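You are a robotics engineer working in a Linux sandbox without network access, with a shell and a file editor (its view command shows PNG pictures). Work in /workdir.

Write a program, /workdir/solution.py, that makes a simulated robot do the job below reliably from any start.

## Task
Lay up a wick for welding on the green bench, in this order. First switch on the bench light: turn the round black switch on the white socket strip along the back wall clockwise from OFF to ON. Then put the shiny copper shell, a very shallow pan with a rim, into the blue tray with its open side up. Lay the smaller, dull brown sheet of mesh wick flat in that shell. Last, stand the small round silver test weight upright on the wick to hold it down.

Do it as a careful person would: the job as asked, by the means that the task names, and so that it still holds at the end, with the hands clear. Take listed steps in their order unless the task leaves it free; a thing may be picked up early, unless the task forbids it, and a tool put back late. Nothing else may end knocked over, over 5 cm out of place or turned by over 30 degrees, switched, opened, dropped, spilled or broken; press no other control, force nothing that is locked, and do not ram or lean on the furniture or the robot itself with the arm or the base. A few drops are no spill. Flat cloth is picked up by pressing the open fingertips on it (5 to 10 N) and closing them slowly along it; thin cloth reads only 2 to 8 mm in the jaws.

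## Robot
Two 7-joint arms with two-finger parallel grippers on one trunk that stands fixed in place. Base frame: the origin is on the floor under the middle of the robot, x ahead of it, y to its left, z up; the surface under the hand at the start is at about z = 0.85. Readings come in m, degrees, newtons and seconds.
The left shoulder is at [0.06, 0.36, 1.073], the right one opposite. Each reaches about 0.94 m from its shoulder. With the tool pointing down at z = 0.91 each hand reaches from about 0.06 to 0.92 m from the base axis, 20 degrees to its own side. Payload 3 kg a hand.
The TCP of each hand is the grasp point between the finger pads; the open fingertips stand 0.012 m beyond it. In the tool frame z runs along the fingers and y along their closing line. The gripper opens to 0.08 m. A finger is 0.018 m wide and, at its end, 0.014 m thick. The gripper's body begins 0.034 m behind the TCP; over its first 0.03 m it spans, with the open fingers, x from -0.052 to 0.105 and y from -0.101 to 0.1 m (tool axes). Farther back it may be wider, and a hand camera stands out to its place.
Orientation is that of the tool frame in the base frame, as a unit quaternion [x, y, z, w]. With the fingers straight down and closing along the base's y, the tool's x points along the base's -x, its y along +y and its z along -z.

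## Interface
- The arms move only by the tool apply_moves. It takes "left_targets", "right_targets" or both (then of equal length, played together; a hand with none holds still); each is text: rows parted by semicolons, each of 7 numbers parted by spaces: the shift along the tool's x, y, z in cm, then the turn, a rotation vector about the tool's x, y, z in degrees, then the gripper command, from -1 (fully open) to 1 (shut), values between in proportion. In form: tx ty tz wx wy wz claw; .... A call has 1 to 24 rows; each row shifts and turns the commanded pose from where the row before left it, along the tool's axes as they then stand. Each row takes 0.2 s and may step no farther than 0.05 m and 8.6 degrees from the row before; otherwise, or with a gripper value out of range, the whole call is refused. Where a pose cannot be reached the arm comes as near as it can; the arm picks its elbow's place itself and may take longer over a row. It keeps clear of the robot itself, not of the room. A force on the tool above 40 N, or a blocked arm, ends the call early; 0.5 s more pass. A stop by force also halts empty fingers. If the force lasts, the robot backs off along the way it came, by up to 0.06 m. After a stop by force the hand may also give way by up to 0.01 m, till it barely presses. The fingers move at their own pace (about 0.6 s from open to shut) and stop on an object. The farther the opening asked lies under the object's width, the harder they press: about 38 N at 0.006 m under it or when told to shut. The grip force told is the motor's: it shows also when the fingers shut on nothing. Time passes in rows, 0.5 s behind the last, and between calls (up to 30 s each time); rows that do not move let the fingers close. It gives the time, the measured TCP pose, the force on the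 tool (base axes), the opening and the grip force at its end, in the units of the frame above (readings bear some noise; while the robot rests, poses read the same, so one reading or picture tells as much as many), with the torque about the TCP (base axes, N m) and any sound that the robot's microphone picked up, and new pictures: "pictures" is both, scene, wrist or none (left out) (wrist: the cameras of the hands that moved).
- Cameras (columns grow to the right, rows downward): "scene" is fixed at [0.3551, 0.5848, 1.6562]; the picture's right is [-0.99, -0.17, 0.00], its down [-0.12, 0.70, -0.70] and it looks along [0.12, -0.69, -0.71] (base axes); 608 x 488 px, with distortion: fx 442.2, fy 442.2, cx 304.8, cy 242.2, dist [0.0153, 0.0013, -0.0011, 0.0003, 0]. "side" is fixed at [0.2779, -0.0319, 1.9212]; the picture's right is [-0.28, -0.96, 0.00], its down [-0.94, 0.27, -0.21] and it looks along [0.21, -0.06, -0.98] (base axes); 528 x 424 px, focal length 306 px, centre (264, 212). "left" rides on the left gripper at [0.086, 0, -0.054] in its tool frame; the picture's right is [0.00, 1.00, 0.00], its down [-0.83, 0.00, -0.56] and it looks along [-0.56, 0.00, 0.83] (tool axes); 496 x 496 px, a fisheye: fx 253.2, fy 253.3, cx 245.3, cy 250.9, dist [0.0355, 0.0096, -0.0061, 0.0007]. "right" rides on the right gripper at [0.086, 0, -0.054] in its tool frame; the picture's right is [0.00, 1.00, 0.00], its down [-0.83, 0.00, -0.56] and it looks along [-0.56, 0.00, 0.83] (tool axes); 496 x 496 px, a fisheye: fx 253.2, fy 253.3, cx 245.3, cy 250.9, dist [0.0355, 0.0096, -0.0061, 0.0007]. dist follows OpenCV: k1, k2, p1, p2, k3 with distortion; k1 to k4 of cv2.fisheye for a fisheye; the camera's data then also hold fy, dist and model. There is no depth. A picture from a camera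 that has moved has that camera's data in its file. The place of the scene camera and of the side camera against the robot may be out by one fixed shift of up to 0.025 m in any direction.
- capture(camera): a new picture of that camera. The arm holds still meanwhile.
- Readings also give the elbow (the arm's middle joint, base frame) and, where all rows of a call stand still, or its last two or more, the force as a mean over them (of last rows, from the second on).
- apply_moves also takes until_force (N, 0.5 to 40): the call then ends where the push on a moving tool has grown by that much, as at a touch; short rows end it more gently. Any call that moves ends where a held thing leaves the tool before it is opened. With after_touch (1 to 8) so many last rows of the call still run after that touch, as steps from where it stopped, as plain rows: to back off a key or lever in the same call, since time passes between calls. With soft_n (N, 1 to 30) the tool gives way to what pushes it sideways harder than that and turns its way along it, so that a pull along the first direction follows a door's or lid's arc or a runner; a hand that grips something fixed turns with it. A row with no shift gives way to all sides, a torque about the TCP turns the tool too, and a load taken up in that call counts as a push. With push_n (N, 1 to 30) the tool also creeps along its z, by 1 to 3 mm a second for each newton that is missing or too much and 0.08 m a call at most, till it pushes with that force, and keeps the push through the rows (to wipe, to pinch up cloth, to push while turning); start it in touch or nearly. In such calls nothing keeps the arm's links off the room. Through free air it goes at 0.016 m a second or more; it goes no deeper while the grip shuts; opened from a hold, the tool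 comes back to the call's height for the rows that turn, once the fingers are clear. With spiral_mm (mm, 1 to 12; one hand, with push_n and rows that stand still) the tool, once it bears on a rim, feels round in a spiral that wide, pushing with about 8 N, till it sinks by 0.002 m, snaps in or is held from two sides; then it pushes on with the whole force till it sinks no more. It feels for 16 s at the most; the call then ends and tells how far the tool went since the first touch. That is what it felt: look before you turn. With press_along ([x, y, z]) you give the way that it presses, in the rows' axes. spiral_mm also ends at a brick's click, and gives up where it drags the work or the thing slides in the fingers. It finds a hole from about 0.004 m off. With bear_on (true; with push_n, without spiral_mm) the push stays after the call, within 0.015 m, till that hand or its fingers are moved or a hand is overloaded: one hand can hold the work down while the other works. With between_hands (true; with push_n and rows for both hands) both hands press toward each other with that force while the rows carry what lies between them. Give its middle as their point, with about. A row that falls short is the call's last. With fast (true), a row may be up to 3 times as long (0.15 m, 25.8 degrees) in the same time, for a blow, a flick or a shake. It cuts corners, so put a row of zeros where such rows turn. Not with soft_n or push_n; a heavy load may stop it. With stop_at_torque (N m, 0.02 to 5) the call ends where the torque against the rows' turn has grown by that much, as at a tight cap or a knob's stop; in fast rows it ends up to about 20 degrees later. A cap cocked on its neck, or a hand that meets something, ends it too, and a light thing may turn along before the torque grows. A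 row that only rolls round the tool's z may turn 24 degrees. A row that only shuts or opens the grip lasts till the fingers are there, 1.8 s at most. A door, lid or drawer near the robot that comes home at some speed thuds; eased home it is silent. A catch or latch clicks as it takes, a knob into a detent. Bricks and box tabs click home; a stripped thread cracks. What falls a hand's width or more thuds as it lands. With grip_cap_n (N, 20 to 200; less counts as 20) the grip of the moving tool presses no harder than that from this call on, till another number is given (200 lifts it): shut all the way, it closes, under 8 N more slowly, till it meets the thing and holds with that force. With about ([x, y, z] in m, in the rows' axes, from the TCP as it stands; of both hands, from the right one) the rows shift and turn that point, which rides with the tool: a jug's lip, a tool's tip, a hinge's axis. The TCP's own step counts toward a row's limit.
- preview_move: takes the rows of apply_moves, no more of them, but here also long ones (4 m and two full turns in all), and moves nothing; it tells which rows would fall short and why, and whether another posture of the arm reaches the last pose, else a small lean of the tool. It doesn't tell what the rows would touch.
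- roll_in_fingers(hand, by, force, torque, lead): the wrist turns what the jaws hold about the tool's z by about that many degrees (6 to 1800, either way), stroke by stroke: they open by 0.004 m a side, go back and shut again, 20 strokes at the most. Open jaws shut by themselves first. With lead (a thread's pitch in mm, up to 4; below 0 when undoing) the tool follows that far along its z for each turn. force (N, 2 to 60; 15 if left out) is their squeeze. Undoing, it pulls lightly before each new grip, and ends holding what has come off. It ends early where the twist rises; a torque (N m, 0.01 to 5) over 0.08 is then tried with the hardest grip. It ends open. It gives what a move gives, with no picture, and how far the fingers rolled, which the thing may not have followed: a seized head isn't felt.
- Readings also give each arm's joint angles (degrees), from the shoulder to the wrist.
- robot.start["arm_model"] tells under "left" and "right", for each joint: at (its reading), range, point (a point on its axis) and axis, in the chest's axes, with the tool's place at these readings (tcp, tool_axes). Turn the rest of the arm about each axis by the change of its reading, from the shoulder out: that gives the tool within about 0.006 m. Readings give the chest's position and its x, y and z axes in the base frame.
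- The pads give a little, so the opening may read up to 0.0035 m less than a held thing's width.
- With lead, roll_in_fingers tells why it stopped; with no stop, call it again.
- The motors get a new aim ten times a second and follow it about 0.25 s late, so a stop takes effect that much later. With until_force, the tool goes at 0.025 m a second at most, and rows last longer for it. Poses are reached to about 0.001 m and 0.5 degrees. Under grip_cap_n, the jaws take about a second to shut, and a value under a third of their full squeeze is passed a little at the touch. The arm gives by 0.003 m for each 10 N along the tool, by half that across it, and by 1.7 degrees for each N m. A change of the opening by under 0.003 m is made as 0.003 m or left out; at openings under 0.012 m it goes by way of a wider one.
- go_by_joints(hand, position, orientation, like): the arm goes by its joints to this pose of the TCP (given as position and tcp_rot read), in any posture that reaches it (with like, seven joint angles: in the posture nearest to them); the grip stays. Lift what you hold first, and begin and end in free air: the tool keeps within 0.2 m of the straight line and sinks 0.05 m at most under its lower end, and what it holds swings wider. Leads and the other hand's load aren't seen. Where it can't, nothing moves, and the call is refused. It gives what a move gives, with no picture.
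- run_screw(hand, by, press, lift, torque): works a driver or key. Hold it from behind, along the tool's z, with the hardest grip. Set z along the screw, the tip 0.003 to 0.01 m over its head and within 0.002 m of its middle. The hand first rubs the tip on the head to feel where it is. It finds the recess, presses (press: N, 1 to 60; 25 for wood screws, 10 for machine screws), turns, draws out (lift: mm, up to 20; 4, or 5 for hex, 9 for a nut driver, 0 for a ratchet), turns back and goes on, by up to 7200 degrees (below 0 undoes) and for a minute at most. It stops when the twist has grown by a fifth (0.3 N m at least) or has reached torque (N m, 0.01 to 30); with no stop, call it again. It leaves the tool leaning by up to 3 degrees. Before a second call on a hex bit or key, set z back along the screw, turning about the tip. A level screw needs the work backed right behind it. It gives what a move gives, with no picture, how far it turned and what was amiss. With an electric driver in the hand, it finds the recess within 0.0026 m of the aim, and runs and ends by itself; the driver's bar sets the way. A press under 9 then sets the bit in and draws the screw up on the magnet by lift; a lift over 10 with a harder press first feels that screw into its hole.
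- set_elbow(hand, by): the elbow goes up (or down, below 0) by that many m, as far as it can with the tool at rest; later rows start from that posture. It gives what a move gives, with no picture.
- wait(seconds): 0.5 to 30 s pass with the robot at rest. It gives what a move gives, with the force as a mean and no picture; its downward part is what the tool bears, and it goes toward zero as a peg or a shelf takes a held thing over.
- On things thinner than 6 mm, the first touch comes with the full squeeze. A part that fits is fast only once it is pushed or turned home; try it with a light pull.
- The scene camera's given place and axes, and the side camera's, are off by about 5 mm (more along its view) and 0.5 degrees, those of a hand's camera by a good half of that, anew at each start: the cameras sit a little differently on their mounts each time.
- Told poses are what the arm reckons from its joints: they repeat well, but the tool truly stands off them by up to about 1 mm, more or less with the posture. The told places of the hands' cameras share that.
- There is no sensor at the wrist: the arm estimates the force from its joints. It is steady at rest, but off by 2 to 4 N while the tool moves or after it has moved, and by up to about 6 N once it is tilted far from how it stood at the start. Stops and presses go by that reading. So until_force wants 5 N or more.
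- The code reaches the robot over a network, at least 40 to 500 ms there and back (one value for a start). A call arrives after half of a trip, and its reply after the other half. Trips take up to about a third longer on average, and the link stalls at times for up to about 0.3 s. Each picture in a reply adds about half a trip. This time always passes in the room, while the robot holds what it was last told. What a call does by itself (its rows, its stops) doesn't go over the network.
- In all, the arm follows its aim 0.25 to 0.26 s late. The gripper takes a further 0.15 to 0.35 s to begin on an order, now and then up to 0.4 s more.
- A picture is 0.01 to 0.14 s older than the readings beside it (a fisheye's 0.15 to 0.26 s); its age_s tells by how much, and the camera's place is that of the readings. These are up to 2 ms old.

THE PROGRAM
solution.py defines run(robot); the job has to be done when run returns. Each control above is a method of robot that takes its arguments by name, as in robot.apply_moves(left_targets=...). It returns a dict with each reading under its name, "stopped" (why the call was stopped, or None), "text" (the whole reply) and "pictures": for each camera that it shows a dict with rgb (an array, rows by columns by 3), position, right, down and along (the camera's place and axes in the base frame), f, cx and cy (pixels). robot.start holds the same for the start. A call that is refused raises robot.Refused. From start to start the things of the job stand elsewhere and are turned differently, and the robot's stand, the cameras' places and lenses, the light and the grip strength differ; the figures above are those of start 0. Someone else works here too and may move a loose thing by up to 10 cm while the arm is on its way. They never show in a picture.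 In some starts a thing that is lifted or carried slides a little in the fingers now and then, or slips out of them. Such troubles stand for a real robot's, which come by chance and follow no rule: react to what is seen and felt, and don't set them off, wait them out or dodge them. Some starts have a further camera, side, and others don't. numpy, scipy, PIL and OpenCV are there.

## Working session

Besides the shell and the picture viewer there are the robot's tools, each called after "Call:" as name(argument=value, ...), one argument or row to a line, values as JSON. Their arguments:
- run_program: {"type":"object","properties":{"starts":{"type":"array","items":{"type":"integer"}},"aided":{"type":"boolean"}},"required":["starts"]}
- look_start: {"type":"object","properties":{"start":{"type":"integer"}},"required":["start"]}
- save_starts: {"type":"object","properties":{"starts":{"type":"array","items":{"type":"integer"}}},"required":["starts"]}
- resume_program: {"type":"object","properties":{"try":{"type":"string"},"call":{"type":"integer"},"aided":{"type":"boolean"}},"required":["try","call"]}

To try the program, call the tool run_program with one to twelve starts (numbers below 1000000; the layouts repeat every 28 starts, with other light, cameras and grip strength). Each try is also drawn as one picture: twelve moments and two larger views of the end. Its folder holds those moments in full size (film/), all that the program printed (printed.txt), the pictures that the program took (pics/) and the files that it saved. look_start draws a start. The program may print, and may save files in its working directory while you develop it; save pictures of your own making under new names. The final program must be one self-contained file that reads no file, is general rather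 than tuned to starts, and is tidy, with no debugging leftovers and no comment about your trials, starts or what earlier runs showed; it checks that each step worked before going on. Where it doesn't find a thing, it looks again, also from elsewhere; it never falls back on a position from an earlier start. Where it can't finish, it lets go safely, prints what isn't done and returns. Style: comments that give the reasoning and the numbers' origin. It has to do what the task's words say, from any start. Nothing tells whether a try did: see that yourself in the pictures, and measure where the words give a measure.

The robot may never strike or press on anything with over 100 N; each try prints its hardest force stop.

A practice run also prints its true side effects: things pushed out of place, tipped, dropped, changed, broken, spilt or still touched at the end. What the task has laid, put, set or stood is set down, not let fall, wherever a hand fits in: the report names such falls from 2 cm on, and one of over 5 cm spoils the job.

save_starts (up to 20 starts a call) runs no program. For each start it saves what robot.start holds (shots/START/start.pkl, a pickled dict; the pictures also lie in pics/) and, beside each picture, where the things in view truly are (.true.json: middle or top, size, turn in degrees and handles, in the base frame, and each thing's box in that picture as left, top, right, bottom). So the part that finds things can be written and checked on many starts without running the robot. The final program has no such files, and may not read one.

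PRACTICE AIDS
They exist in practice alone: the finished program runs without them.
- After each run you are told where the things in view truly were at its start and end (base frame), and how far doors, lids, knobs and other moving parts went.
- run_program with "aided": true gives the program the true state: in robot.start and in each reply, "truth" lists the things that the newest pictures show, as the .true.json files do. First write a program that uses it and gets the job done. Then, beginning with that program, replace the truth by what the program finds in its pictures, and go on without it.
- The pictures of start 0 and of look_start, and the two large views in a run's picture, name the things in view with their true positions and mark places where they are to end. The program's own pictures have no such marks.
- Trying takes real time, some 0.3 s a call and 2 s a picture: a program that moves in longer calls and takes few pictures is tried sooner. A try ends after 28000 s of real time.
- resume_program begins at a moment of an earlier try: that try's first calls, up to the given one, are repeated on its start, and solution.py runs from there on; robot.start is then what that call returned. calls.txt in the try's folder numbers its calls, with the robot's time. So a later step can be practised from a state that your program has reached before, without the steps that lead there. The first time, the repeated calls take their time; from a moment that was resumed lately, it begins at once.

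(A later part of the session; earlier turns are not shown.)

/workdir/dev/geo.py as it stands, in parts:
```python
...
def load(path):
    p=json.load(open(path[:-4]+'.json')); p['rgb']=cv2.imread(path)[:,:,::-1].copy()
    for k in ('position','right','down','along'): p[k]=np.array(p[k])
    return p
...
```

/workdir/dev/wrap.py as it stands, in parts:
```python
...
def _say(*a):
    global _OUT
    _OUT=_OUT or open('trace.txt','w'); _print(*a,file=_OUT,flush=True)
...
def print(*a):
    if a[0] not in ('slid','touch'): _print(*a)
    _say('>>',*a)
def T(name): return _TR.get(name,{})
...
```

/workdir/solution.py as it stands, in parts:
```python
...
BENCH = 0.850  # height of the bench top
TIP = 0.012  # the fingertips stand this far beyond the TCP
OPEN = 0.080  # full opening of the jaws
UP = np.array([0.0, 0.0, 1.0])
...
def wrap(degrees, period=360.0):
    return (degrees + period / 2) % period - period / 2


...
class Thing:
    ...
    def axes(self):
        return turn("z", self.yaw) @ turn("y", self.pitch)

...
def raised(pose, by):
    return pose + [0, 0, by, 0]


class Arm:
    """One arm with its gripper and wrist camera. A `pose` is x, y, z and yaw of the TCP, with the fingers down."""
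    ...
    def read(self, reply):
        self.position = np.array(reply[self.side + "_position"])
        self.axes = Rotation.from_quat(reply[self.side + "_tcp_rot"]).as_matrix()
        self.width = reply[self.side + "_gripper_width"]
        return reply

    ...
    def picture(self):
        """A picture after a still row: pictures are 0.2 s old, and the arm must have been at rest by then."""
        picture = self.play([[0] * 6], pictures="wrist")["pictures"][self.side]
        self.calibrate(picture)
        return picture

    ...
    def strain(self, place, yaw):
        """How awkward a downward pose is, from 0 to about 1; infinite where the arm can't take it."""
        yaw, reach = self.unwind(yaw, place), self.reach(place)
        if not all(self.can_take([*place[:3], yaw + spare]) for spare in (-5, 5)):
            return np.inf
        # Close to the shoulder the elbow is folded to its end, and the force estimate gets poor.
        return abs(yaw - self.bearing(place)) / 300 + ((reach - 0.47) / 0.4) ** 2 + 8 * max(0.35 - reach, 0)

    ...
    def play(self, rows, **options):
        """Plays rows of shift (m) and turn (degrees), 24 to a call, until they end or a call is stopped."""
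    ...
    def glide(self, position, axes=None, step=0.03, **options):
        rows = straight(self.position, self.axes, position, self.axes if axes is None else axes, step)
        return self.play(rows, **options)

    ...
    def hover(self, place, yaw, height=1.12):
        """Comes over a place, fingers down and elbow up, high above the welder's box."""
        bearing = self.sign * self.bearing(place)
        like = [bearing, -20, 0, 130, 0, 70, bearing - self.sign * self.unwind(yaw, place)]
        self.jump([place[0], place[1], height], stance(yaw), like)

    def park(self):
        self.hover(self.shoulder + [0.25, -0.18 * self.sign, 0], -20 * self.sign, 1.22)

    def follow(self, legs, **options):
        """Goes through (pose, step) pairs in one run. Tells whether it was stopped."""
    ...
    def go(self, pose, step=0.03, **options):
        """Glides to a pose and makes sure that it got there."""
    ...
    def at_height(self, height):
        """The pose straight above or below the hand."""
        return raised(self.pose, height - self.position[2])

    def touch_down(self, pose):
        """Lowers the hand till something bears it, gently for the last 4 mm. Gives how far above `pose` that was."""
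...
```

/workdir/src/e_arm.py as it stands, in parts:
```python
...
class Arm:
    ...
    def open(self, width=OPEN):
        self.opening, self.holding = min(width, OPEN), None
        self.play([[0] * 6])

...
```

```bash
cd /workdir; for r in 14 15 16 18 20; do echo == $r; grep -h RES runs/017_start$r/trace.txt | cut -c10- | tr -s ' ' | cut -c1-100; done; cat > dev/t31.py <<'E'
import pickle,glob,sys,numpy as np
from scipy.spatial.transform import Rotation as R
for run in sorted(glob.glob('/workdir/runs/'+sys.argv[1])):
    L=pickle.load(open(run+'/log.pkl','rb'))
    for i,e in enumerate(L):
        if e['call']=='apply_moves' and 'grip_cap_n' in e['kw']:
            h='left' if 'left_targets' in e['kw'] else 'right'; b=L[i-1]
            if e[h+'_position'][2]>0.868 or b[h+'_gripper_width']>0.075: continue
            M=R.from_quat(b[h+'_tcp_rot']).as_matrix(); w=b['known']['mesh wick']; d=(np.array(w['centre'])-b[h+'_position'])@M*1000
            print(run[-11:],i,h[0],'z',b[h+'_position'][2],e[h+'_position'][2],'tilt %.2f %.2f'%(np.degrees(M[2,1]),np.degrees(M[2,0])),'Fz',b[h+'_ft_force'][2],'off %.1f'%d[1],'w',e[h+'_gripper_width'],'STOP' if e['stopped'] else '')
E
python3 dev/t31.py '017_*'
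```

```text
== 14
[-2.8 1.7] 1 h 0.1 got [-3.7 2.1 3. ] y1 t0 shell [466. 121.] -16.0 
[-6.4 -2.9] 1 h 0.2 got [-6.5 -2.9 3. ] y1 t0 shell [466. 121.] -16.0 
[-13.6 3.8] 4 h 0.2 got [-12.5 3.7 3. ] y3 t0 shell [466. 121.] -16.0 
[-1.2 -1. ] 0 h 0.4 got [-1.9 -0.6 3. ] y0 t0 shell [466. 121.] -16.0 
[-17.5 -14.6] -5 h -0.1 got [-17. -13.2 3. ] y-5 t0 shell [466. 121.] -16.0 
[-2.7 -3.2] 2 h 0.1 got [-4.3 -3.3 3. ] y2 t0 shell [466. 121.] -16.0 
[42.3 16. ] 2 h 0.0 got [36.7 13.6 3. ] y0 t0 shell [469. 121.] -16.0 
[-0. 0.] 0 h -0.1 got [1.6 1.5 3. ] y0 t0 shell [469. 121.] -16.0 
== 15
[ 2.1 -2. ] -2 h 0.5 got [ 2.2 -0.5 3. ] y-1 t0 shell [487. 160.] 77.0 
[5.3 3.6] -3 h 0.3 got [5.4 3.3 3. ] y-3 t0 shell [487. 160.] 77.0 
[-14.9 -0.8] 2 h 0.3 got [-13.3 -0. 3. ] y2 t0 shell [487. 160.] 77.0 
[ 1.7 -0.6] 0 h 0.3 got [ 2.2 -0.5 3. ] y1 t0 shell [487. 160.] 77.0 
[22.9 11.6] -4 h 0.3 got [24. 11.7 3. ] y-5 t0 shell [487. 160.] 77.0 
[-6. 0.4] 3 h 0.2 got [-5.3 0.8 3. ] y4 t0 shell [487. 160.] 77.0 
[46.3 11.3] 12 h 0.3 got [34.1 7.9 3. ] y9 t0 shell [487. 170.] 77.0 
[-0. -0.] 0 h 0.2 got [1.5 2.4 3. ] y1 t0 shell [487. 170.] 77.0 
== 16
[ 0.8 -2.4] -3 h 0.1 got [ 1.3 -2.5 3. ] y-2 t0 shell [440. 12.] -72.0 
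[1.1 4.8] -5 h 0.3 got [1.2 3.8 3. ] y-5 t0 shell [440. 12.] -72.0 
[-14.3 -2.8] -9 h 0.2 got [-13.3 -2. 3. ] y-9 t0 shell [440. 12.] -72.0 
[-0.5 -1.2] 0 h 0.2 got [-2.5 -1.3 3. ] y-2 t0 shell [440. 12.] -72.0 
[-25.4 9.5] 15 h 0.2 got [-24.1 6.8 3. ] y13 t0 shell [440. 12.] -72.0 
[-2.8 -3.2] -3 h 0.0 got [-4.7 -1.6 3. ] y1 t0 shell [440. 12.] -72.0 
[-7.7 29.6] -12 h 0.1 got [-8.4 20.4 3. ] y-9 t0 shell [448. 14.] -73.0 
[-0. -0.] 0 h 0.2 got [-1. 0.3 3. ] y-1 t0 shell [448. 14.] -73.0 
== 18
[ 3.9 -0.5] 2 h 0.4 got [ 4. -0.8 3. ] y1 t0 shell [469. 28.] -155.0 
[-5.8 3.3] -5 h 0.3 got [-5.9 1.6 3. ] y-3 t0 shell [469. 28.] -155.0 
[-0.3 9. ] 4 h 0.2 got [-0.7 8. 3. ] y3 t0 shell [469. 28.] -155.0 
[-0.5 1.2] 0 h 0.1 got [-1. 2.7 3. ] y1 t0 shell [469. 28.] -155.0 
[-0.8 18. ] 5 h 0.1 got [-0.9 17. 3. ] y4 t0 shell [469. 28.] -155.0 
[-3.8 2.8] -1 h 0.2 got [-4.1 3. 3. ] y0 t0 shell [469. 28.] -155.0 
[48.7 -6.7] -15 h 0.1 got [35. -5.3 3. ] y-5 t0 shell [465. 26.] -155.0 
[-0. 0.] 0 h 0.3 got [2.2 0.1 3. ] y-1 t0 shell [465. 26.] -155.0 
== 20
[-2.4 -1.9] 0 h 1.1 got [-2.1 -0.6 4. ] y0 t1 shell [484. -31.] 10.0 
[6.8 2.5] 2 h 1.1 got [8.4 1.6 4. ] y2 t1 shell [484. -31.] 10.0 
[14.9 0.9] 6 h 1.1 got [13.1 -0.3 4. ] y5 t1 shell [485. -31.] 10.0 
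[-0.5 -1.2] 1 h 1.1 got [ 0.8 -1.2 4. ] y2 t1 shell [484. -31.] 10.0 
[27.1 7.7] 12 h 1.1 got [24.6 6.8 4. ] y11 t1 shell [485. -31.] 10.0 
[-6. -0.3] 4 h 1.1 got [-4.9 0.9 4. ] y3 t1 shell [484. -31.] 10.0 
[47.9 -8.6] -1 h 1.1 got [ 47. -15.4 1. ] y0 t5 shell [485. -31.] 10.0 
[-0. 0.] 0 h 1.3 got [ 1.3 -4.3 4. ] y0 t1 shell [484. -31.] 10.0 
017_start14 101 l z 0.8622 0.8622 tilt 0.00 -0.32 Fz -0.1 off -0.3 w 0.0552 
017_start15 63 r z 0.8625 0.8637 tilt 0.34 0.23 Fz 1.6 off -1.1 w 0.0435 STOP
017_start15 82 l z 0.8624 0.8624 tilt 0.04 0.11 Fz 0.0 off 0.9 w 0.0551 
017_start16 65 r z 0.8625 0.8625 tilt 0.06 0.10 Fz 0.1 off -0.8 w 0.0552 
017_start17 104 l z 0.8624 0.8624 tilt 0.01 -0.23 Fz 0.2 off 1.4 w 0.055 
017_start18 62 r z 0.8626 0.8627 tilt 0.01 -0.16 Fz 1.9 off -0.7 w 0.0651 STOP
017_start18 80 l z 0.8625 0.8625 tilt -0.24 -0.10 Fz 1.9 off 0.1 w 0.0552 
017_start19 74 l z 0.8625 0.8626 tilt 0.02 0.23 Fz 2.0 off 0.3 w 0.0551 
017_start20 69 l z 0.8625 0.8635 tilt -0.21 -0.09 Fz -1.1 off 0.6 w 0.0439 STOP
017_start20 88 r z 0.8625 0.8637 tilt 0.04 -0.11 Fz -0.1 off -0.6 w 0.0439 
017_start20 106 l z 0.8623 0.8623 tilt 0.06 0.15 Fz -2.0 off -0.3 w 0.0551 
```

```bash
cd /workdir && cat > dev/t32.py <<'E'
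import pickle,glob,sys,numpy as np
from scipy.spatial.transform import Rotation as R
for run in sorted(glob.glob('/workdir/runs/'+sys.argv[1])):
    L=pickle.load(open(run+'/log.pkl','rb'))
    for i,e in enumerate(L):
        if e['call']=='apply_moves' and 'grip_cap_n' in e['kw']:
            h='left' if 'left_targets' in e['kw'] else 'right'; b=L[i-1]
            if e[h+'_position'][2]>0.868 or b[h+'_gripper_width']>0.075: continue
            out=[]
            for b in L[i-9:i]:
                if b['pics'] or b[h+'_position'][2]>0.91: continue
                M=R.from_quat(b[h+'_tcp_rot']).as_matrix()
                out.append('%.1f:%+.2f%s'%(b[h+'_position'][2]*1000-862,np.degrees(M[2,1]),'*' if b['stopped'] else ''))
            print(run[-7:],h[0],*out,'->',e[h+'_gripper_width'],'STOP' if e['stopped'] else '')
E
python3 dev/t32.py '017_*'; python3 dev/t32.py '012_*'
```

```text
start14 l 40.4:+0.40 8.2:-0.16 0.2:-0.08* 0.2:-0.08* 0.2:-0.08* 0.2:+0.00* -> 0.0552 
start15 r 39.8:+0.06 8.4:+0.06 0.4:+0.02* -> 0.0435 STOP
start15 l 40.7:+0.17 7.1:+0.17 7.6:-0.17 0.5:-0.21* 0.3:+0.04* -> 0.0551 
start16 r 40.4:-0.16 7.6:-0.26 0.6:+0.27* 0.6:+0.21* 0.5:-0.04* -> 0.0552 
start17 l 38.9:-0.09 8.5:-0.24 0.4:+0.01* -> 0.055 
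start18 r 40.4:-0.11 8.0:-0.08 0.6:+0.01* -> 0.0651 STOP
start18 l 40.3:+0.09 7.7:+0.09 0.5:-0.08* -> 0.0552 
start19 l 39.3:+0.42 39.6:+0.02 8.2:-0.14 0.5:+0.02* -> 0.0551 
start20 l 8.4:+0.21 0.5:-0.21* 0.4:-0.21* 0.4:-0.21* 0.4:-0.21* 0.4:-0.21* -> 0.0439 STOP
start20 r 39.6:+0.18 8.2:+0.04 8.2:+0.04 0.5:+0.04* -> 0.0439 
start20 l 39.9:-0.17 7.4:+0.06 0.3:-0.05* -> 0.0551 
_start4 r 40.7:-0.30 40.6:-0.21 8.2:+0.19 8.5:+0.19 0.4:-0.23* -> 0.0437 
_start5 r 40.3:-0.34 40.5:+0.23 8.1:-0.46 0.4:+0.00* -> 0.055 
_start8 l 39.8:-0.13 39.7:+0.30 8.5:+0.06 0.4:+0.06* -> 0.0552 
```

```bash
cd /workdir && cat > dev/x_grip3.py <<'E'

def run(robot):
    global _VERB
    _VERB=False
    arms=[Arm(robot,'left'),Arm(robot,'right')]
    for a in arms: a.hover([0.38,-a.sign*0.2],0); a.picture()
    t=T('mesh wick'); p=np.array(t['centre']); p[2]=BENCH+TIP
    _,arm,yaw=min(((a.strain(p,y),a,y) for a in arms for y in (t['yaw'],t['yaw']+180)),key=lambda w:w[0])
    arms[arm is arms[0]].park(); arm.hover(p,yaw); arm.opening=0.07; yaw=arm.yaw
    arm.go(np.append(p+[0,0,0.04],yaw)); arm.picture()
    rng=np.random.default_rng(1)
    def steps(ws,**kw):
        lines=[f"0 0 0 0 0 0 {1-2*w/OPEN:.4f}" for w in ws]
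        arm.opening=ws[-1]
        return arm.read(robot.apply_moves(**{arm.side+'_targets':'; '.join(lines)},**kw))
    M='AKLMNO'
    for n in range(132):
        m=M[n%6]
        arm.opening={'M':0.061,'N':0.08}.get(m,0.07)
        t=T('mesh wick'); p[:2]=t['centre'][:2]; yaw+=wrap(t['yaw']-yaw,180)
        if t['centre'][2]<0.85: _say('SUNK',n); break
        pose=np.append(p,yaw)
        arm.follow([(arm.at_height(0.872),0.03),(pose+[*rng.normal(size=2)*0.004,0.025,rng.normal()*4],0.03),(raised(pose,0.008),0.02)])
        if np.linalg.norm(np.array(T('mesh wick')['centre'][:2])-p[:2])>0.003: continue
        arm.touch_down(pose)
        if m=='L': r=arm.play([[0,0,-0.0003,0,0,0]])
        elif m=='O': r=steps([0.0585],grip_cap_n=20)
        else: r=arm.play([[0]*6])
        s0=bool(r['stopped']); z0=arm.position[2]; tilt=np.degrees(arm.axes[2,:2]); fz=r[arm.side+'_ft_force'][2]
        r=steps([{'K':0,'O':0.053}.get(m,0.044)],grip_cap_n=20)
        ok=0.0535<arm.width<0.057 and r[arm.side+'_gripper_force']>2
        _say('RES',m,int(ok),int(bool(r['stopped']) or s0),f"{z0*1000-862:.1f} {tilt[1]:.2f} {tilt[0]:.2f} {fz} {arm.width*1000:.1f} {arm.position[2]*1000-862:.1f}")
        if not ok: arm.opening=arm.width; arm.glide(arm.position+0.006*UP)
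        arm.open(0.07)
E
cat src/[a-y]_*.py dev/x_grip3.py dev/wrap.py > solution.py; python3 -c "import solution"; nproc
```

```text
2
```

Call:
run_program(
  starts=[15,18,20,4,13],
  aided=true,
)

```text
start 15: the program ran to its end; ended at 739 s after 496 calls; force stops 2, the hardest at 40 N; side effects: none; picture: runs/018_start15/film.png
truly, at the start (base frame, m): wick bench light switch middle [0.929, -0.02, 1.05], turned to 0.0 degrees (shut 0.0, open 90.0); clean shell middle [0.277, -0.155, 0.852], turned 100.0 degrees; wick tray top [0.487, 0.16, 0.854], turned 167.0 degrees; mesh wick middle [0.329, -0.054, 0.851], turned 44.0 degrees; test weight middle [0.323, 0.024, 0.872], turned 168.0 degrees; spot welder lever middle [0.673, -0.501, 1.172], turned to -0.0 degrees (shut 0.0, open 75.0); spot welder ram middle [0.635, -0.45, 1.049], slid to -0.0 (shut 0.0, open 0.04); spot welder power switch middle [0.548, -0.22, 0.91], turned to 0.0 degrees (shut 0.0, open 90.0); wick tray middle [0.487, 0.16, 0.864], turned 167.0 degrees
truly, at the end (base frame, m): wick bench light switch middle [0.929, -0.02, 1.05], turned to 0.0 degrees (shut 0.0, open 90.0); clean shell middle [0.277, -0.155, 0.852], turned 100.0 degrees; wick tray top [0.487, 0.16, 0.854], turned 167.0 degrees; mesh wick middle [0.356, -0.072, 0.847], turned 43.0 degrees; test weight middle [0.323, 0.024, 0.872], turned 168.0 degrees; spot welder power switch middle [0.548, -0.22, 0.91], turned to 0.0 degrees (shut 0.0, open 90.0); wick bench shells drawer middle [0.437, 0.024, 0.638], slid to 0.0 (shut 0.0, open 0.384); wick tray middle [0.487, 0.16, 0.864], turned 167.0 degrees; contact thermometer middle [0.375, 0.764, 0.862], turned 70.0 degrees; wick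 bench powder drawer middle [0.437, 0.024, 0.44], slid to 0.0 (shut 0.0, open 0.384)
truly, parts that move: wick bench light switch turns from 0 (shut) to 90 (open) degrees: 0 at the start, 0 to 0 on the way, 0 at the end; spot welder lever turns from 0 (shut) to 75 (open) degrees: -0 at the start, -0 to -0 on the way, -0 at the end; spot welder ram slides from 0 (shut) to 40 (open) mm: -0 at the start, -0 to -0 on the way, -0 at the end; spot welder power switch turns from 0 (shut) to 90 (open) degrees: 0 at the start, 0 to 0 on the way, 0 at the end; wick bench shells drawer slides from 0 (shut) to 384 (open) mm: 0 at the start, 0 to 0 on the way, 0 at the end; wick bench powder drawer slides from 0 (shut) to 384 (open) mm: 0 at the start, 0 to 0 on the way, 0 at the end

start 18: the program ran to its end; ended at 1182 s after 680 calls; force stops 0; side effects: none; picture: runs/018_start18/film.png
truly, at the start (base frame, m): wick bench light switch middle [0.929, -0.07, 1.05], turned to 0.0 degrees (shut 0.0, open 90.0); clean shell middle [0.342, -0.387, 0.852], turned -129.0 degrees; wick tray top [0.469, 0.029, 0.854], turned 115.0 degrees; mesh wick middle [0.357, -0.218, 0.851], turned -98.0 degrees; test weight middle [0.304, 0.139, 0.872], turned 173.0 degrees; spot welder ram middle [0.635, -0.5, 1.049], slid to -0.0 (shut 0.0, open 0.04); spot welder power switch middle [0.548, -0.27, 0.91], turned to 0.0 degrees (shut 0.0, open 90.0); spot welder lever middle [0.673, -0.551, 1.172], turned to -0.0 degrees (shut 0.0, open 75.0); powder can middle [0.765, -0.369, 1.574], turned -92.0 degrees; wick tray middle [0.469, 0.029, 0.864], turned 115.0 degrees
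truly, at the end (base frame, m): wick bench light switch middle [0.929, -0.07, 1.05], turned to 0.0 degrees (shut 0.0, open 90.0); clean shell middle [0.342, -0.387, 0.852], turned -129.0 degrees; wick tray top [0.469, 0.029, 0.854], turned 115.0 degrees; mesh wick middle [0.345, -0.226, 0.847], turned -99.0 degrees; test weight middle [0.304, 0.139, 0.872], turned 173.0 degrees; spot welder power switch middle [0.548, -0.27, 0.91], turned to 0.0 degrees (shut 0.0, open 90.0); wick tray middle [0.469, 0.029, 0.864], turned 115.0 degrees; wick bench shells drawer middle [0.437, -0.026, 0.638], slid to 0.0 (shut 0.0, open 0.384); spot welder lever middle [0.673, -0.551, 1.172], turned to -0.0 degrees (shut 0.0, open 75.0); spot welder ram middle [0.635, -0.5, 1.049], slid to -0.0 (shut 0.0, open 0.04); hand brush middle [0.29, -0.861, 0.889], turned 90.0 degrees
truly, parts that move: wick bench light switch turns from 0 (shut) to 90 (open) degrees: 0 at the start, 0 to 0 on the way, 0 at the end; spot welder ram slides from 0 (shut) to 40 (open) mm: -0 at the start, -0 to -0 on the way, -0 at the end; spot welder power switch turns from 0 (shut) to 90 (open) degrees: 0 at the start, 0 to 0 on the way, 0 at the end; spot welder lever turns from 0 (shut) to 75 (open) degrees: -0 at the start, -0 to -0 on the way, -0 at the end; wick bench shells drawer slides from 0 (shut) to 384 (open) mm: 0 at the start, 0 to 0 on the way, 0 at the end

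start 20: the program ran to its end; ended at 1186 s after 688 calls; force stops 1, the hardest at 40 N; side effects: none; picture: runs/018_start20/film.png
truly, at the start (base frame, m): wick bench light switch middle [0.929, -0.07, 1.05], turned to 0.0 degrees (shut 0.0, open 90.0); clean shell middle [0.343, -0.42, 0.852], turned 67.0 degrees; wick tray top [0.5, -0.049, 0.855], turned -80.0 degrees; mesh wick middle [0.324, -0.175, 0.851], turned 134.0 degrees; test weight middle [0.391, 0.186, 0.872], turned 91.0 degrees; spot welder ram middle [0.635, -0.5, 1.049], slid to -0.0 (shut 0.0, open 0.04); spot welder power switch middle [0.548, -0.27, 0.91], turned to 0.0 degrees (shut 0.0, open 90.0); spot welder lever middle [0.674, -0.551, 1.172], turned to -0.0 degrees (shut 0.0, open 75.0); wick tray middle [0.5, -0.049, 0.865], turned -80.0 degrees
truly, at the end (base frame, m): wick bench light switch middle [0.929, -0.07, 1.05], turned to 0.0 degrees (shut 0.0, open 90.0); clean shell middle [0.343, -0.42, 0.852], turned 67.0 degrees; wick tray top [0.5, -0.049, 0.855], turned -80.0 degrees; mesh wick middle [0.26, -0.238, 0.851], turned 135.0 degrees; test weight middle [0.391, 0.186, 0.872], turned 91.0 degrees; spot welder power switch middle [0.548, -0.27, 0.91], turned to 0.0 degrees (shut 0.0, open 90.0); wick tray middle [0.5, -0.049, 0.865], turned -80.0 degrees; spot welder lever middle [0.674, -0.551, 1.172], turned to -0.0 degrees (shut 0.0, open 75.0); spot welder ram middle [0.635, -0.5, 1.049], slid to -0.0 (shut 0.0, open 0.04); hand brush middle [0.29, -0.861, 0.889], turned 90.0 degrees; powder spoon middle [0.39, -0.78, 0.857], turned -10.0 degrees
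truly, parts that move: wick bench light switch turns from 0 (shut) to 90 (open) degrees: 0 at the start, 0 to 0 on the way, 0 at the end; spot welder ram slides from 0 (shut) to 40 (open) mm: -0 at the start, -0 to -0 on the way, -0 at the end; spot welder power switch turns from 0 (shut) to 90 (open) degrees: 0 at the start, 0 to 0 on the way, 0 at the end; spot welder lever turns from 0 (shut) to 75 (open) degrees: -0 at the start, -0 to -0 on the way, -0 at the end

start 4: the program ran to its end; ended at 1173 s after 684 calls; force stops 1, the hardest at 40 N; side effects: none; picture: runs/018_start4/film.png
truly, at the start (base frame, m): wick bench light switch middle [0.929, 0.03, 1.05], turned to 0.0 degrees (shut 0.0, open 90.0); clean shell middle [0.427, -0.253, 0.852], turned 73.0 degrees; wick tray top [0.501, 0.073, 0.854], turned -65.0 degrees; mesh wick middle [0.28, 0.131, 0.851], turned -72.0 degrees; test weight middle [0.473, 0.249, 0.872], turned 20.0 degrees; spot welder lever middle [0.674, -0.451, 1.172], turned to -0.0 degrees (shut 0.0, open 75.0); spot welder ram middle [0.635, -0.4, 1.049], slid to -0.0 (shut 0.0, open 0.04); spot welder power switch middle [0.548, -0.17, 0.91], turned to 0.0 degrees (shut 0.0, open 90.0); mesh roll middle [0.76, -0.041, 1.6], turned -87.0 degrees; wick tray middle [0.501, 0.073, 0.864], turned -65.0 degrees; mesh roll middle [0.76, 0.066, 1.6], turned -90.0 degrees
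truly, at the end (base frame, m): wick bench light switch middle [0.929, 0.03, 1.05], turned to 0.0 degrees (shut 0.0, open 90.0); clean shell middle [0.427, -0.253, 0.852], turned 73.0 degrees; wick tray top [0.537, 0.07, 0.854], turned -78.0 degrees; mesh wick middle [0.407, 0.183, 0.851], turned -91.0 degrees; test weight middle [0.473, 0.249, 0.872], turned 20.0 degrees; wick tray middle [0.537, 0.07, 0.864], turned -78.0 degrees; spot welder power switch middle [0.548, -0.17, 0.91], turned to 0.0 degrees (shut 0.0, open 90.0); contact thermometer middle [0.375, 0.814, 0.862], turned 70.0 degrees
truly, parts that move: wick bench light switch turns from 0 (shut) to 90 (open) degrees: 0 at the start, 0 to 0 on the way, 0 at the end; spot welder lever turns from 0 (shut) to 75 (open) degrees: -0 at the start, -0 to -0 on the way, -0 at the end; spot welder ram slides from 0 (shut) to 40 (open) mm: -0 at the start, -0 to -0 on the way, -0 at the end; spot welder power switch turns from 0 (shut) to 90 (open) degrees: 0 at the start, 0 to 0 on the way, 0 at the end

start 13: the program ran to its end; ended at 970 s after 714 calls; force stops 37, the hardest at 59 N; side effects: none; picture: runs/018_start13/film.png
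truly, at the start (base frame, m): wick bench light switch middle [0.929, -0.07, 1.05], turned to 0.0 degrees (shut 0.0, open 90.0); clean shell middle [0.431, -0.046, 0.852], turned -173.0 degrees; wick tray top [0.489, 0.166, 0.854], turned 89.0 degrees; mesh wick middle [0.409, -0.184, 0.851], turned -103.0 degrees; test weight middle [0.497, 0.023, 0.872], turned 18.0 degrees; spot welder power switch middle [0.548, -0.27, 0.91], turned to 0.0 degrees (shut 0.0, open 90.0); spot welder ram middle [0.635, -0.5, 1.049], slid to -0.0 (shut 0.0, open 0.04); spot welder lever middle [0.674, -0.551, 1.172], turned to -0.0 degrees (shut 0.0, open 75.0); wick tray middle [0.489, 0.166, 0.864], turned 89.0 degrees; powder can middle [0.764, -0.249, 1.574], turned -88.0 degrees
truly, at the end (base frame, m): wick bench light switch middle [0.929, -0.07, 1.05], turned to 0.0 degrees (shut 0.0, open 90.0); clean shell middle [0.431, -0.046, 0.852], turned -173.0 degrees; wick tray top [0.489, 0.166, 0.854], turned 89.0 degrees; mesh wick middle [0.478, -0.195, 0.851], turned -103.0 degrees; test weight middle [0.497, 0.023, 0.872], turned 18.0 degrees; spot welder power switch middle [0.548, -0.27, 0.91], turned to 0.0 degrees (shut 0.0, open 90.0); wick tray middle [0.489, 0.166, 0.864], turned 89.0 degrees; contact thermometer middle [0.375, 0.714, 0.862], turned 70.0 degrees; spot welder ram middle [0.635, -0.5, 1.049], slid to -0.0 (shut 0.0, open 0.04)
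truly, parts that move: wick bench light switch turns from 0 (shut) to 90 (open) degrees: 0 at the start, 0 to 0 on the way, 0 at the end; spot welder power switch turns from 0 (shut) to 90 (open) degrees: 0 at the start, 0 to 0 on the way, 0 at the end; spot welder ram slides from 0 (shut) to 40 (open) mm: -0 at the start, -0 to -0 on the way, -0 at the end; spot welder lever turns from 0 (shut) to 75 (open) degrees: -0 at the start, -0 to -0 on the way, -0 at the end
```

```bash
cd /workdir && ls && wc -l src/*.py dev/wrap.py && cat dev/x_grip3.py
```

```text
dev
pics
runs
shots
solution.py
src
src_v1
start0
   43 src/a_head.py
   83 src/b_view.py
   69 src/c_knob.py
  203 src/d_things.py
  188 src/e_arm.py
   88 src/f_switch.py
  136 src/g_bench.py
  301 src/h_job.py
   16 src/z_collect.py
   12 src/z_dbg.py
   33 dev/wrap.py
 1172 total

def run(robot):
    global _VERB
    _VERB=False
    arms=[Arm(robot,'left'),Arm(robot,'right')]
    for a in arms: a.hover([0.38,-a.sign*0.2],0); a.picture()
    t=T('mesh wick'); p=np.array(t['centre']); p[2]=BENCH+TIP
    _,arm,yaw=min(((a.strain(p,y),a,y) for a in arms for y in (t['yaw'],t['yaw']+180)),key=lambda w:w[0])
    arms[arm is arms[0]].park(); arm.hover(p,yaw); arm.opening=0.07; yaw=arm.yaw
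    arm.go(np.append(p+[0,0,0.04],yaw)); arm.picture()
    rng=np.random.default_rng(1)
    def steps(ws,**kw):
        lines=[f"0 0 0 0 0 0 {1-2*w/OPEN:.4f}" for w in ws]
        arm.opening=ws[-1]
        return arm.read(robot.apply_moves(**{arm.side+'_targets':'; '.join(lines)},**kw))
    M='AKLMNO'
    for n in range(132):
        m=M[n%6]
        arm.opening={'M':0.061,'N':0.08}.get(m,0.07)
        t=T('mesh wick'); p[:2]=t['centre'][:2]; yaw+=wrap(t['yaw']-yaw,180)
        if t['centre'][2]<0.85: _say('SUNK',n); break
        pose=np.append(p,yaw)
        arm.follow([(arm.at_height(0.872),0.03),(pose+[*rng.normal(size=2)*0.004,0.025,rng.normal()*4],0.03),(raised(pose,0.008),0.02)])
        if np.linalg.norm(np.array(T('mesh wick')['centre'][:2])-p[:2])>0.003: continue
        arm.touch_down(pose)
        if m=='L': r=arm.play([[0,0,-0.0003,0,0,0]])
        elif m=='O': r=steps([0.0585],grip_cap_n=20)
        else: r=arm.play([[0]*6])
        s0=bool(r['stopped']); z0=arm.position[2]; tilt=np.degrees(arm.axes[2,:2]); fz=r[arm.side+'_ft_force'][2]
        r=steps([{'K':0,'O':0.053}.get(m,0.044)],grip_cap_n=20)
        ok=0.0535<arm.width<0.057 and r[arm.side+'_gripper_force']>2
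        _say('RES',m,int(ok),int(bool(r['stopped']) or s0),f"{z0*1000-862:.1f} {tilt[1]:.2f} {tilt[0]:.2f} {fz} {arm.width*1000:.1f} {arm.position[2]*1000-862:.1f}")
        if not ok: arm.opening=arm.width; arm.glide(arm.position+0.006*UP)
        arm.open(0.07)
```

```bash
cd /workdir && cat src/a_head.py src/e_arm.py
```

```text
"""Lay up a wick for welding: light on, shell into the tray, wick into the shell, weight on the wick.

Everything is found with the two wrist cameras. Each thing is measured again right before it is gripped or
covered, and each step is checked in a new picture before the next one begins. Lengths are in metres, angles
in degrees, places in the robot's base frame.
"""
import itertools
from dataclasses import dataclass, replace

import cv2
import numpy as np
from scipy import ndimage
from scipy.optimize import least_squares
from scipy.spatial.transform import Rotation

BENCH = 0.850  # height of the bench top
TIP = 0.012  # the fingertips stand this far beyond the TCP
OPEN = 0.080  # full opening of the jaws
UP = np.array([0.0, 0.0, 1.0])


class Trouble(Exception):
    """A step has gone wrong, or can't be done as planned."""


def turn(axis, degrees):
    return Rotation.from_euler(axis, degrees, degrees=True).as_matrix()


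def stance(yaw, pitch=90.0, roll=0.0):
    """Tool axes with the fingers `pitch` below the level, heading `yaw`, rolled clockwise by `roll`."""
    return turn("z", yaw) @ turn("y", pitch - 90) @ np.diag([-1.0, 1.0, -1.0]) @ turn("z", roll)


def wrap(degrees, period=360.0):
    return (degrees + period / 2) % period - period / 2


def disc(radius):
    span = np.arange(-int(radius), int(radius) + 1)
    return (np.hypot(*np.meshgrid(span, span)) <= radius).astype(np.uint8)


# ---------------------------------------------------------------------------------------------- the arms

def straight(start, axes, end, end_axes, step):
    """Rows that lead the TCP along a straight line, by `step` a row."""
    shift = np.asarray(end) - start
    spin = Rotation.from_matrix(axes.T @ end_axes).as_rotvec(degrees=True)
    count = int(max(np.linalg.norm(shift) / step, np.linalg.norm(spin) / 8)) + 1
    frames = axes @ Rotation.from_rotvec(np.outer(np.arange(count) / count, spin), degrees=True).as_matrix()
    return [[*shift @ frame / count, *spin / count] for frame in frames]


def raised(pose, by):
    return pose + [0, 0, by, 0]


class Arm:
    """One arm with its gripper and wrist camera. A `pose` is x, y, z and yaw of the TCP, with the fingers down."""

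    def __init__(self, robot, side):
        self.robot, self.side = robot, side
        self.sign = 1 if side == "right" else -1  # the left arm's joints count as the mirror image
        self.shoulder = np.array(robot.start["chest position"]) + [0.06, -0.36 * self.sign, 0]
        self.opening, self.holding = OPEN, None  # the opening asked for, and the thing meant to be in the jaws
        self.mount_error, self.pad_pictures = np.zeros(3), []
        self.tints = None
        self.read(robot.start)
        self.calibrate(robot.start["pictures"][side])

    def read(self, reply):
        self.position = np.array(reply[self.side + "_position"])
        self.axes = Rotation.from_quat(reply[self.side + "_tcp_rot"]).as_matrix()
        self.width = reply[self.side + "_gripper_width"]
        return reply

    def calibrate(self, picture):
        """The camera sits up to 8 mm off its told place. The first pictures with open jaws tell how.

        They are averaged, so that the pads stand out even if one has something black behind it.
        """
        if self.width > OPEN - 0.0005 and len(self.pad_pictures) < 10:
            view = View(picture)
            self.pad_pictures.append(view.lightness())
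            self.mount_error = view.find_mount_error(np.mean(self.pad_pictures, axis=0))

    def picture(self):
        """A picture after a still row: pictures are 0.2 s old, and the arm must have been at rest by then."""
        picture = self.play([[0] * 6], pictures="wrist")["pictures"][self.side]
        self.calibrate(picture)
        return picture

    def view(self):
        picture = self.picture()
        return View(picture, self.mount_error)

    def bench_view(self):
        return BenchView(self.picture(), self)

    def bearing(self, place):
        return np.degrees(np.arctan2(place[1] - self.shoulder[1], place[0] - self.shoulder[0]))

    def reach(self, place):
        return np.hypot(place[0] - self.shoulder[0], place[1] - self.shoulder[1])

    def unwind(self, yaw, place):
        """Of the equal headings of the downward hand, the one in the middle turn of the last joint's range."""
        middle = self.bearing(place) + 45 * self.sign
        return middle + wrap(yaw - middle)

    def can_take(self, pose):
        twist = self.sign * (pose[3] - self.bearing(pose))  # the last joint gives it from -119 to 209
        return 0.17 < self.reach(pose) < 0.79 and -108 < twist < 198

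    def strain(self, place, yaw):
        """How awkward a downward pose is, from 0 to about 1; infinite where the arm can't take it."""
        yaw, reach = self.unwind(yaw, place), self.reach(place)
        if not all(self.can_take([*place[:3], yaw + spare]) for spare in (-5, 5)):
            return np.inf
        # Close to the shoulder the elbow is folded to its end, and the force estimate gets poor.
        return abs(yaw - self.bearing(place)) / 300 + ((reach - 0.47) / 0.4) ** 2 + 8 * max(0.35 - reach, 0)

    @property
    def yaw(self):
        return self.unwind(np.degrees(np.arctan2(-self.axes[0, 1], self.axes[1, 1])), self.position)

    @property
    def pose(self):
        return np.append(self.position, self.yaw)

    def play(self, rows, **options):
        """Plays rows of shift (m) and turn (degrees), 24 to a call, until they end or a call is stopped."""
        claw = 1 - 2 * self.opening / OPEN
        lines = [" ".join(f"{value:.4f}" for value in (*np.multiply(row[:3], 100), *row[3:], claw)) for row in rows]
        for first in range(0, len(lines), 24):
            options[self.side + "_targets"] = "; ".join(lines[first:first + 24])
            reply = self.read(self.robot.apply_moves(**options))
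            if reply["stopped"]:
                break
        return reply

    def glide(self, position, axes=None, step=0.03, **options):
        rows = straight(self.position, self.axes, position, self.axes if axes is None else axes, step)
        return self.play(rows, **options)

    def jump(self, position, axes, like):
        """Goes through free air by the joints, ending in the posture nearest to `like`."""
        try:
            reply = self.robot.go_by_joints(hand=self.side, position=np.asarray(position, float).tolist(),
                                            orientation=Rotation.from_matrix(axes).as_quat().tolist(),
                                            like=np.asarray(like, float).tolist())
        except self.robot.Refused as refusal:
            raise Trouble(f"the {self.side} arm can't get there: {refusal}") from None
        if self.read(reply)["stopped"]:
            raise Trouble(f"the {self.side} arm was stopped: {reply['stopped']}")

    def hover(self, place, yaw, height=1.12):
        """Comes over a place, fingers down and elbow up, high above the welder's box."""
        bearing = self.sign * self.bearing(place)
        like = [bearing, -20, 0, 130, 0, 70, bearing - self.sign * self.unwind(yaw, place)]
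        self.jump([place[0], place[1], height], stance(yaw), like)

    def park(self):
        self.hover(self.shoulder + [0.25, -0.18 * self.sign, 0], -20 * self.sign, 1.22)

    def follow(self, legs, **options):
        """Goes through (pose, step) pairs in one run. Tells whether it was stopped."""
        rows, last, axes = [], self.pose, self.axes
        for pose, step in legs:
            if np.linalg.norm(pose[:3] - last[:3]) > 1e-6:
                rows += straight(last[:3], axes, pose[:3], stance(pose[3]), step)
            else:  # rows that only roll may be longer; a leg of no length is a short rest
                count = int(abs(pose[3] - last[3]) / 20) + 1
                rows += [[0, 0, 0, 0, 0, (last[3] - pose[3]) / count]] * count
            last, axes = pose, stance(pose[3])
        stopped = self.play(rows, **options)["stopped"]
        if self.holding and (not self.holds() or "left the tool" in str(stopped)):
            raise Trouble(f"the {self.holding.name} slipped out of the fingers")
        return stopped

    def go(self, pose, step=0.03, **options):
        """Glides to a pose and makes sure that it got there."""
        pose = np.append(pose[:3], self.yaw + wrap(pose[3] - self.yaw))
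        if np.linalg.norm(self.position - pose[:3]) < 0.001 and abs(self.yaw - pose[3]) < 0.6:  # as near as it gets
            return
        for _ in range(2):
            stopped = self.follow([(pose, step)], **options)
            if not stopped and np.linalg.norm(self.position - pose[:3]) < 0.003:
                return
        raise Trouble(f"the {self.side} hand didn't get where it was sent: {stopped}")

    def at_height(self, height):
        """The pose straight above or below the hand."""
        return raised(self.pose, height - self.position[2])

    def touch_down(self, pose):
        """Lowers the hand till something bears it, gently for the last 4 mm. Gives how far above `pose` that was."""
        pose = np.append(pose[:3], self.yaw + wrap(pose[3] - self.yaw))
        for _ in range(3):  # a stop that comes early may be the force estimate's noise
            height = self.position[2] - pose[2]
            legs = [(raised(pose, height), 0.005), (raised(pose, 0.004), 0.005)] if height > 0.006 else []
            stopped = self.follow([*legs, (raised(pose, -0.004), 0.0007)], until_force=5)
            if not stopped or self.position[2] - pose[2] < 0.0015 or height - (self.position[2] - pose[2]) < 0.002:
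                break
        return self.position[2] - pose[2]

    def seat_tips(self, pose):
        """Rests both fingertips on the ground. A slant of 0.15 degrees lets the higher one ride over the wick.

        They aren't pressed down, since the pads would then catch on the mat as they close.
        """
        for _ in range(5):
            height = self.touch_down(pose)
            if abs(np.degrees(self.axes[2, 1])) < 0.08:
                break
        return height

    def open(self, width=OPEN):
        self.opening, self.holding = min(width, OPEN), None
        self.play([[0] * 6])

    def shut(self, width, force):
        """Squeezes something of that width. On nothing, the jaws end plainly narrower."""
        self.opening = max(width - 0.012, 0)
        self.play([[0] * 6], grip_cap_n=force)

    def holds(self):
        return -0.004 < self.width - self.holding.width < 0.002  # the pads give by up to 3.5 mm
```

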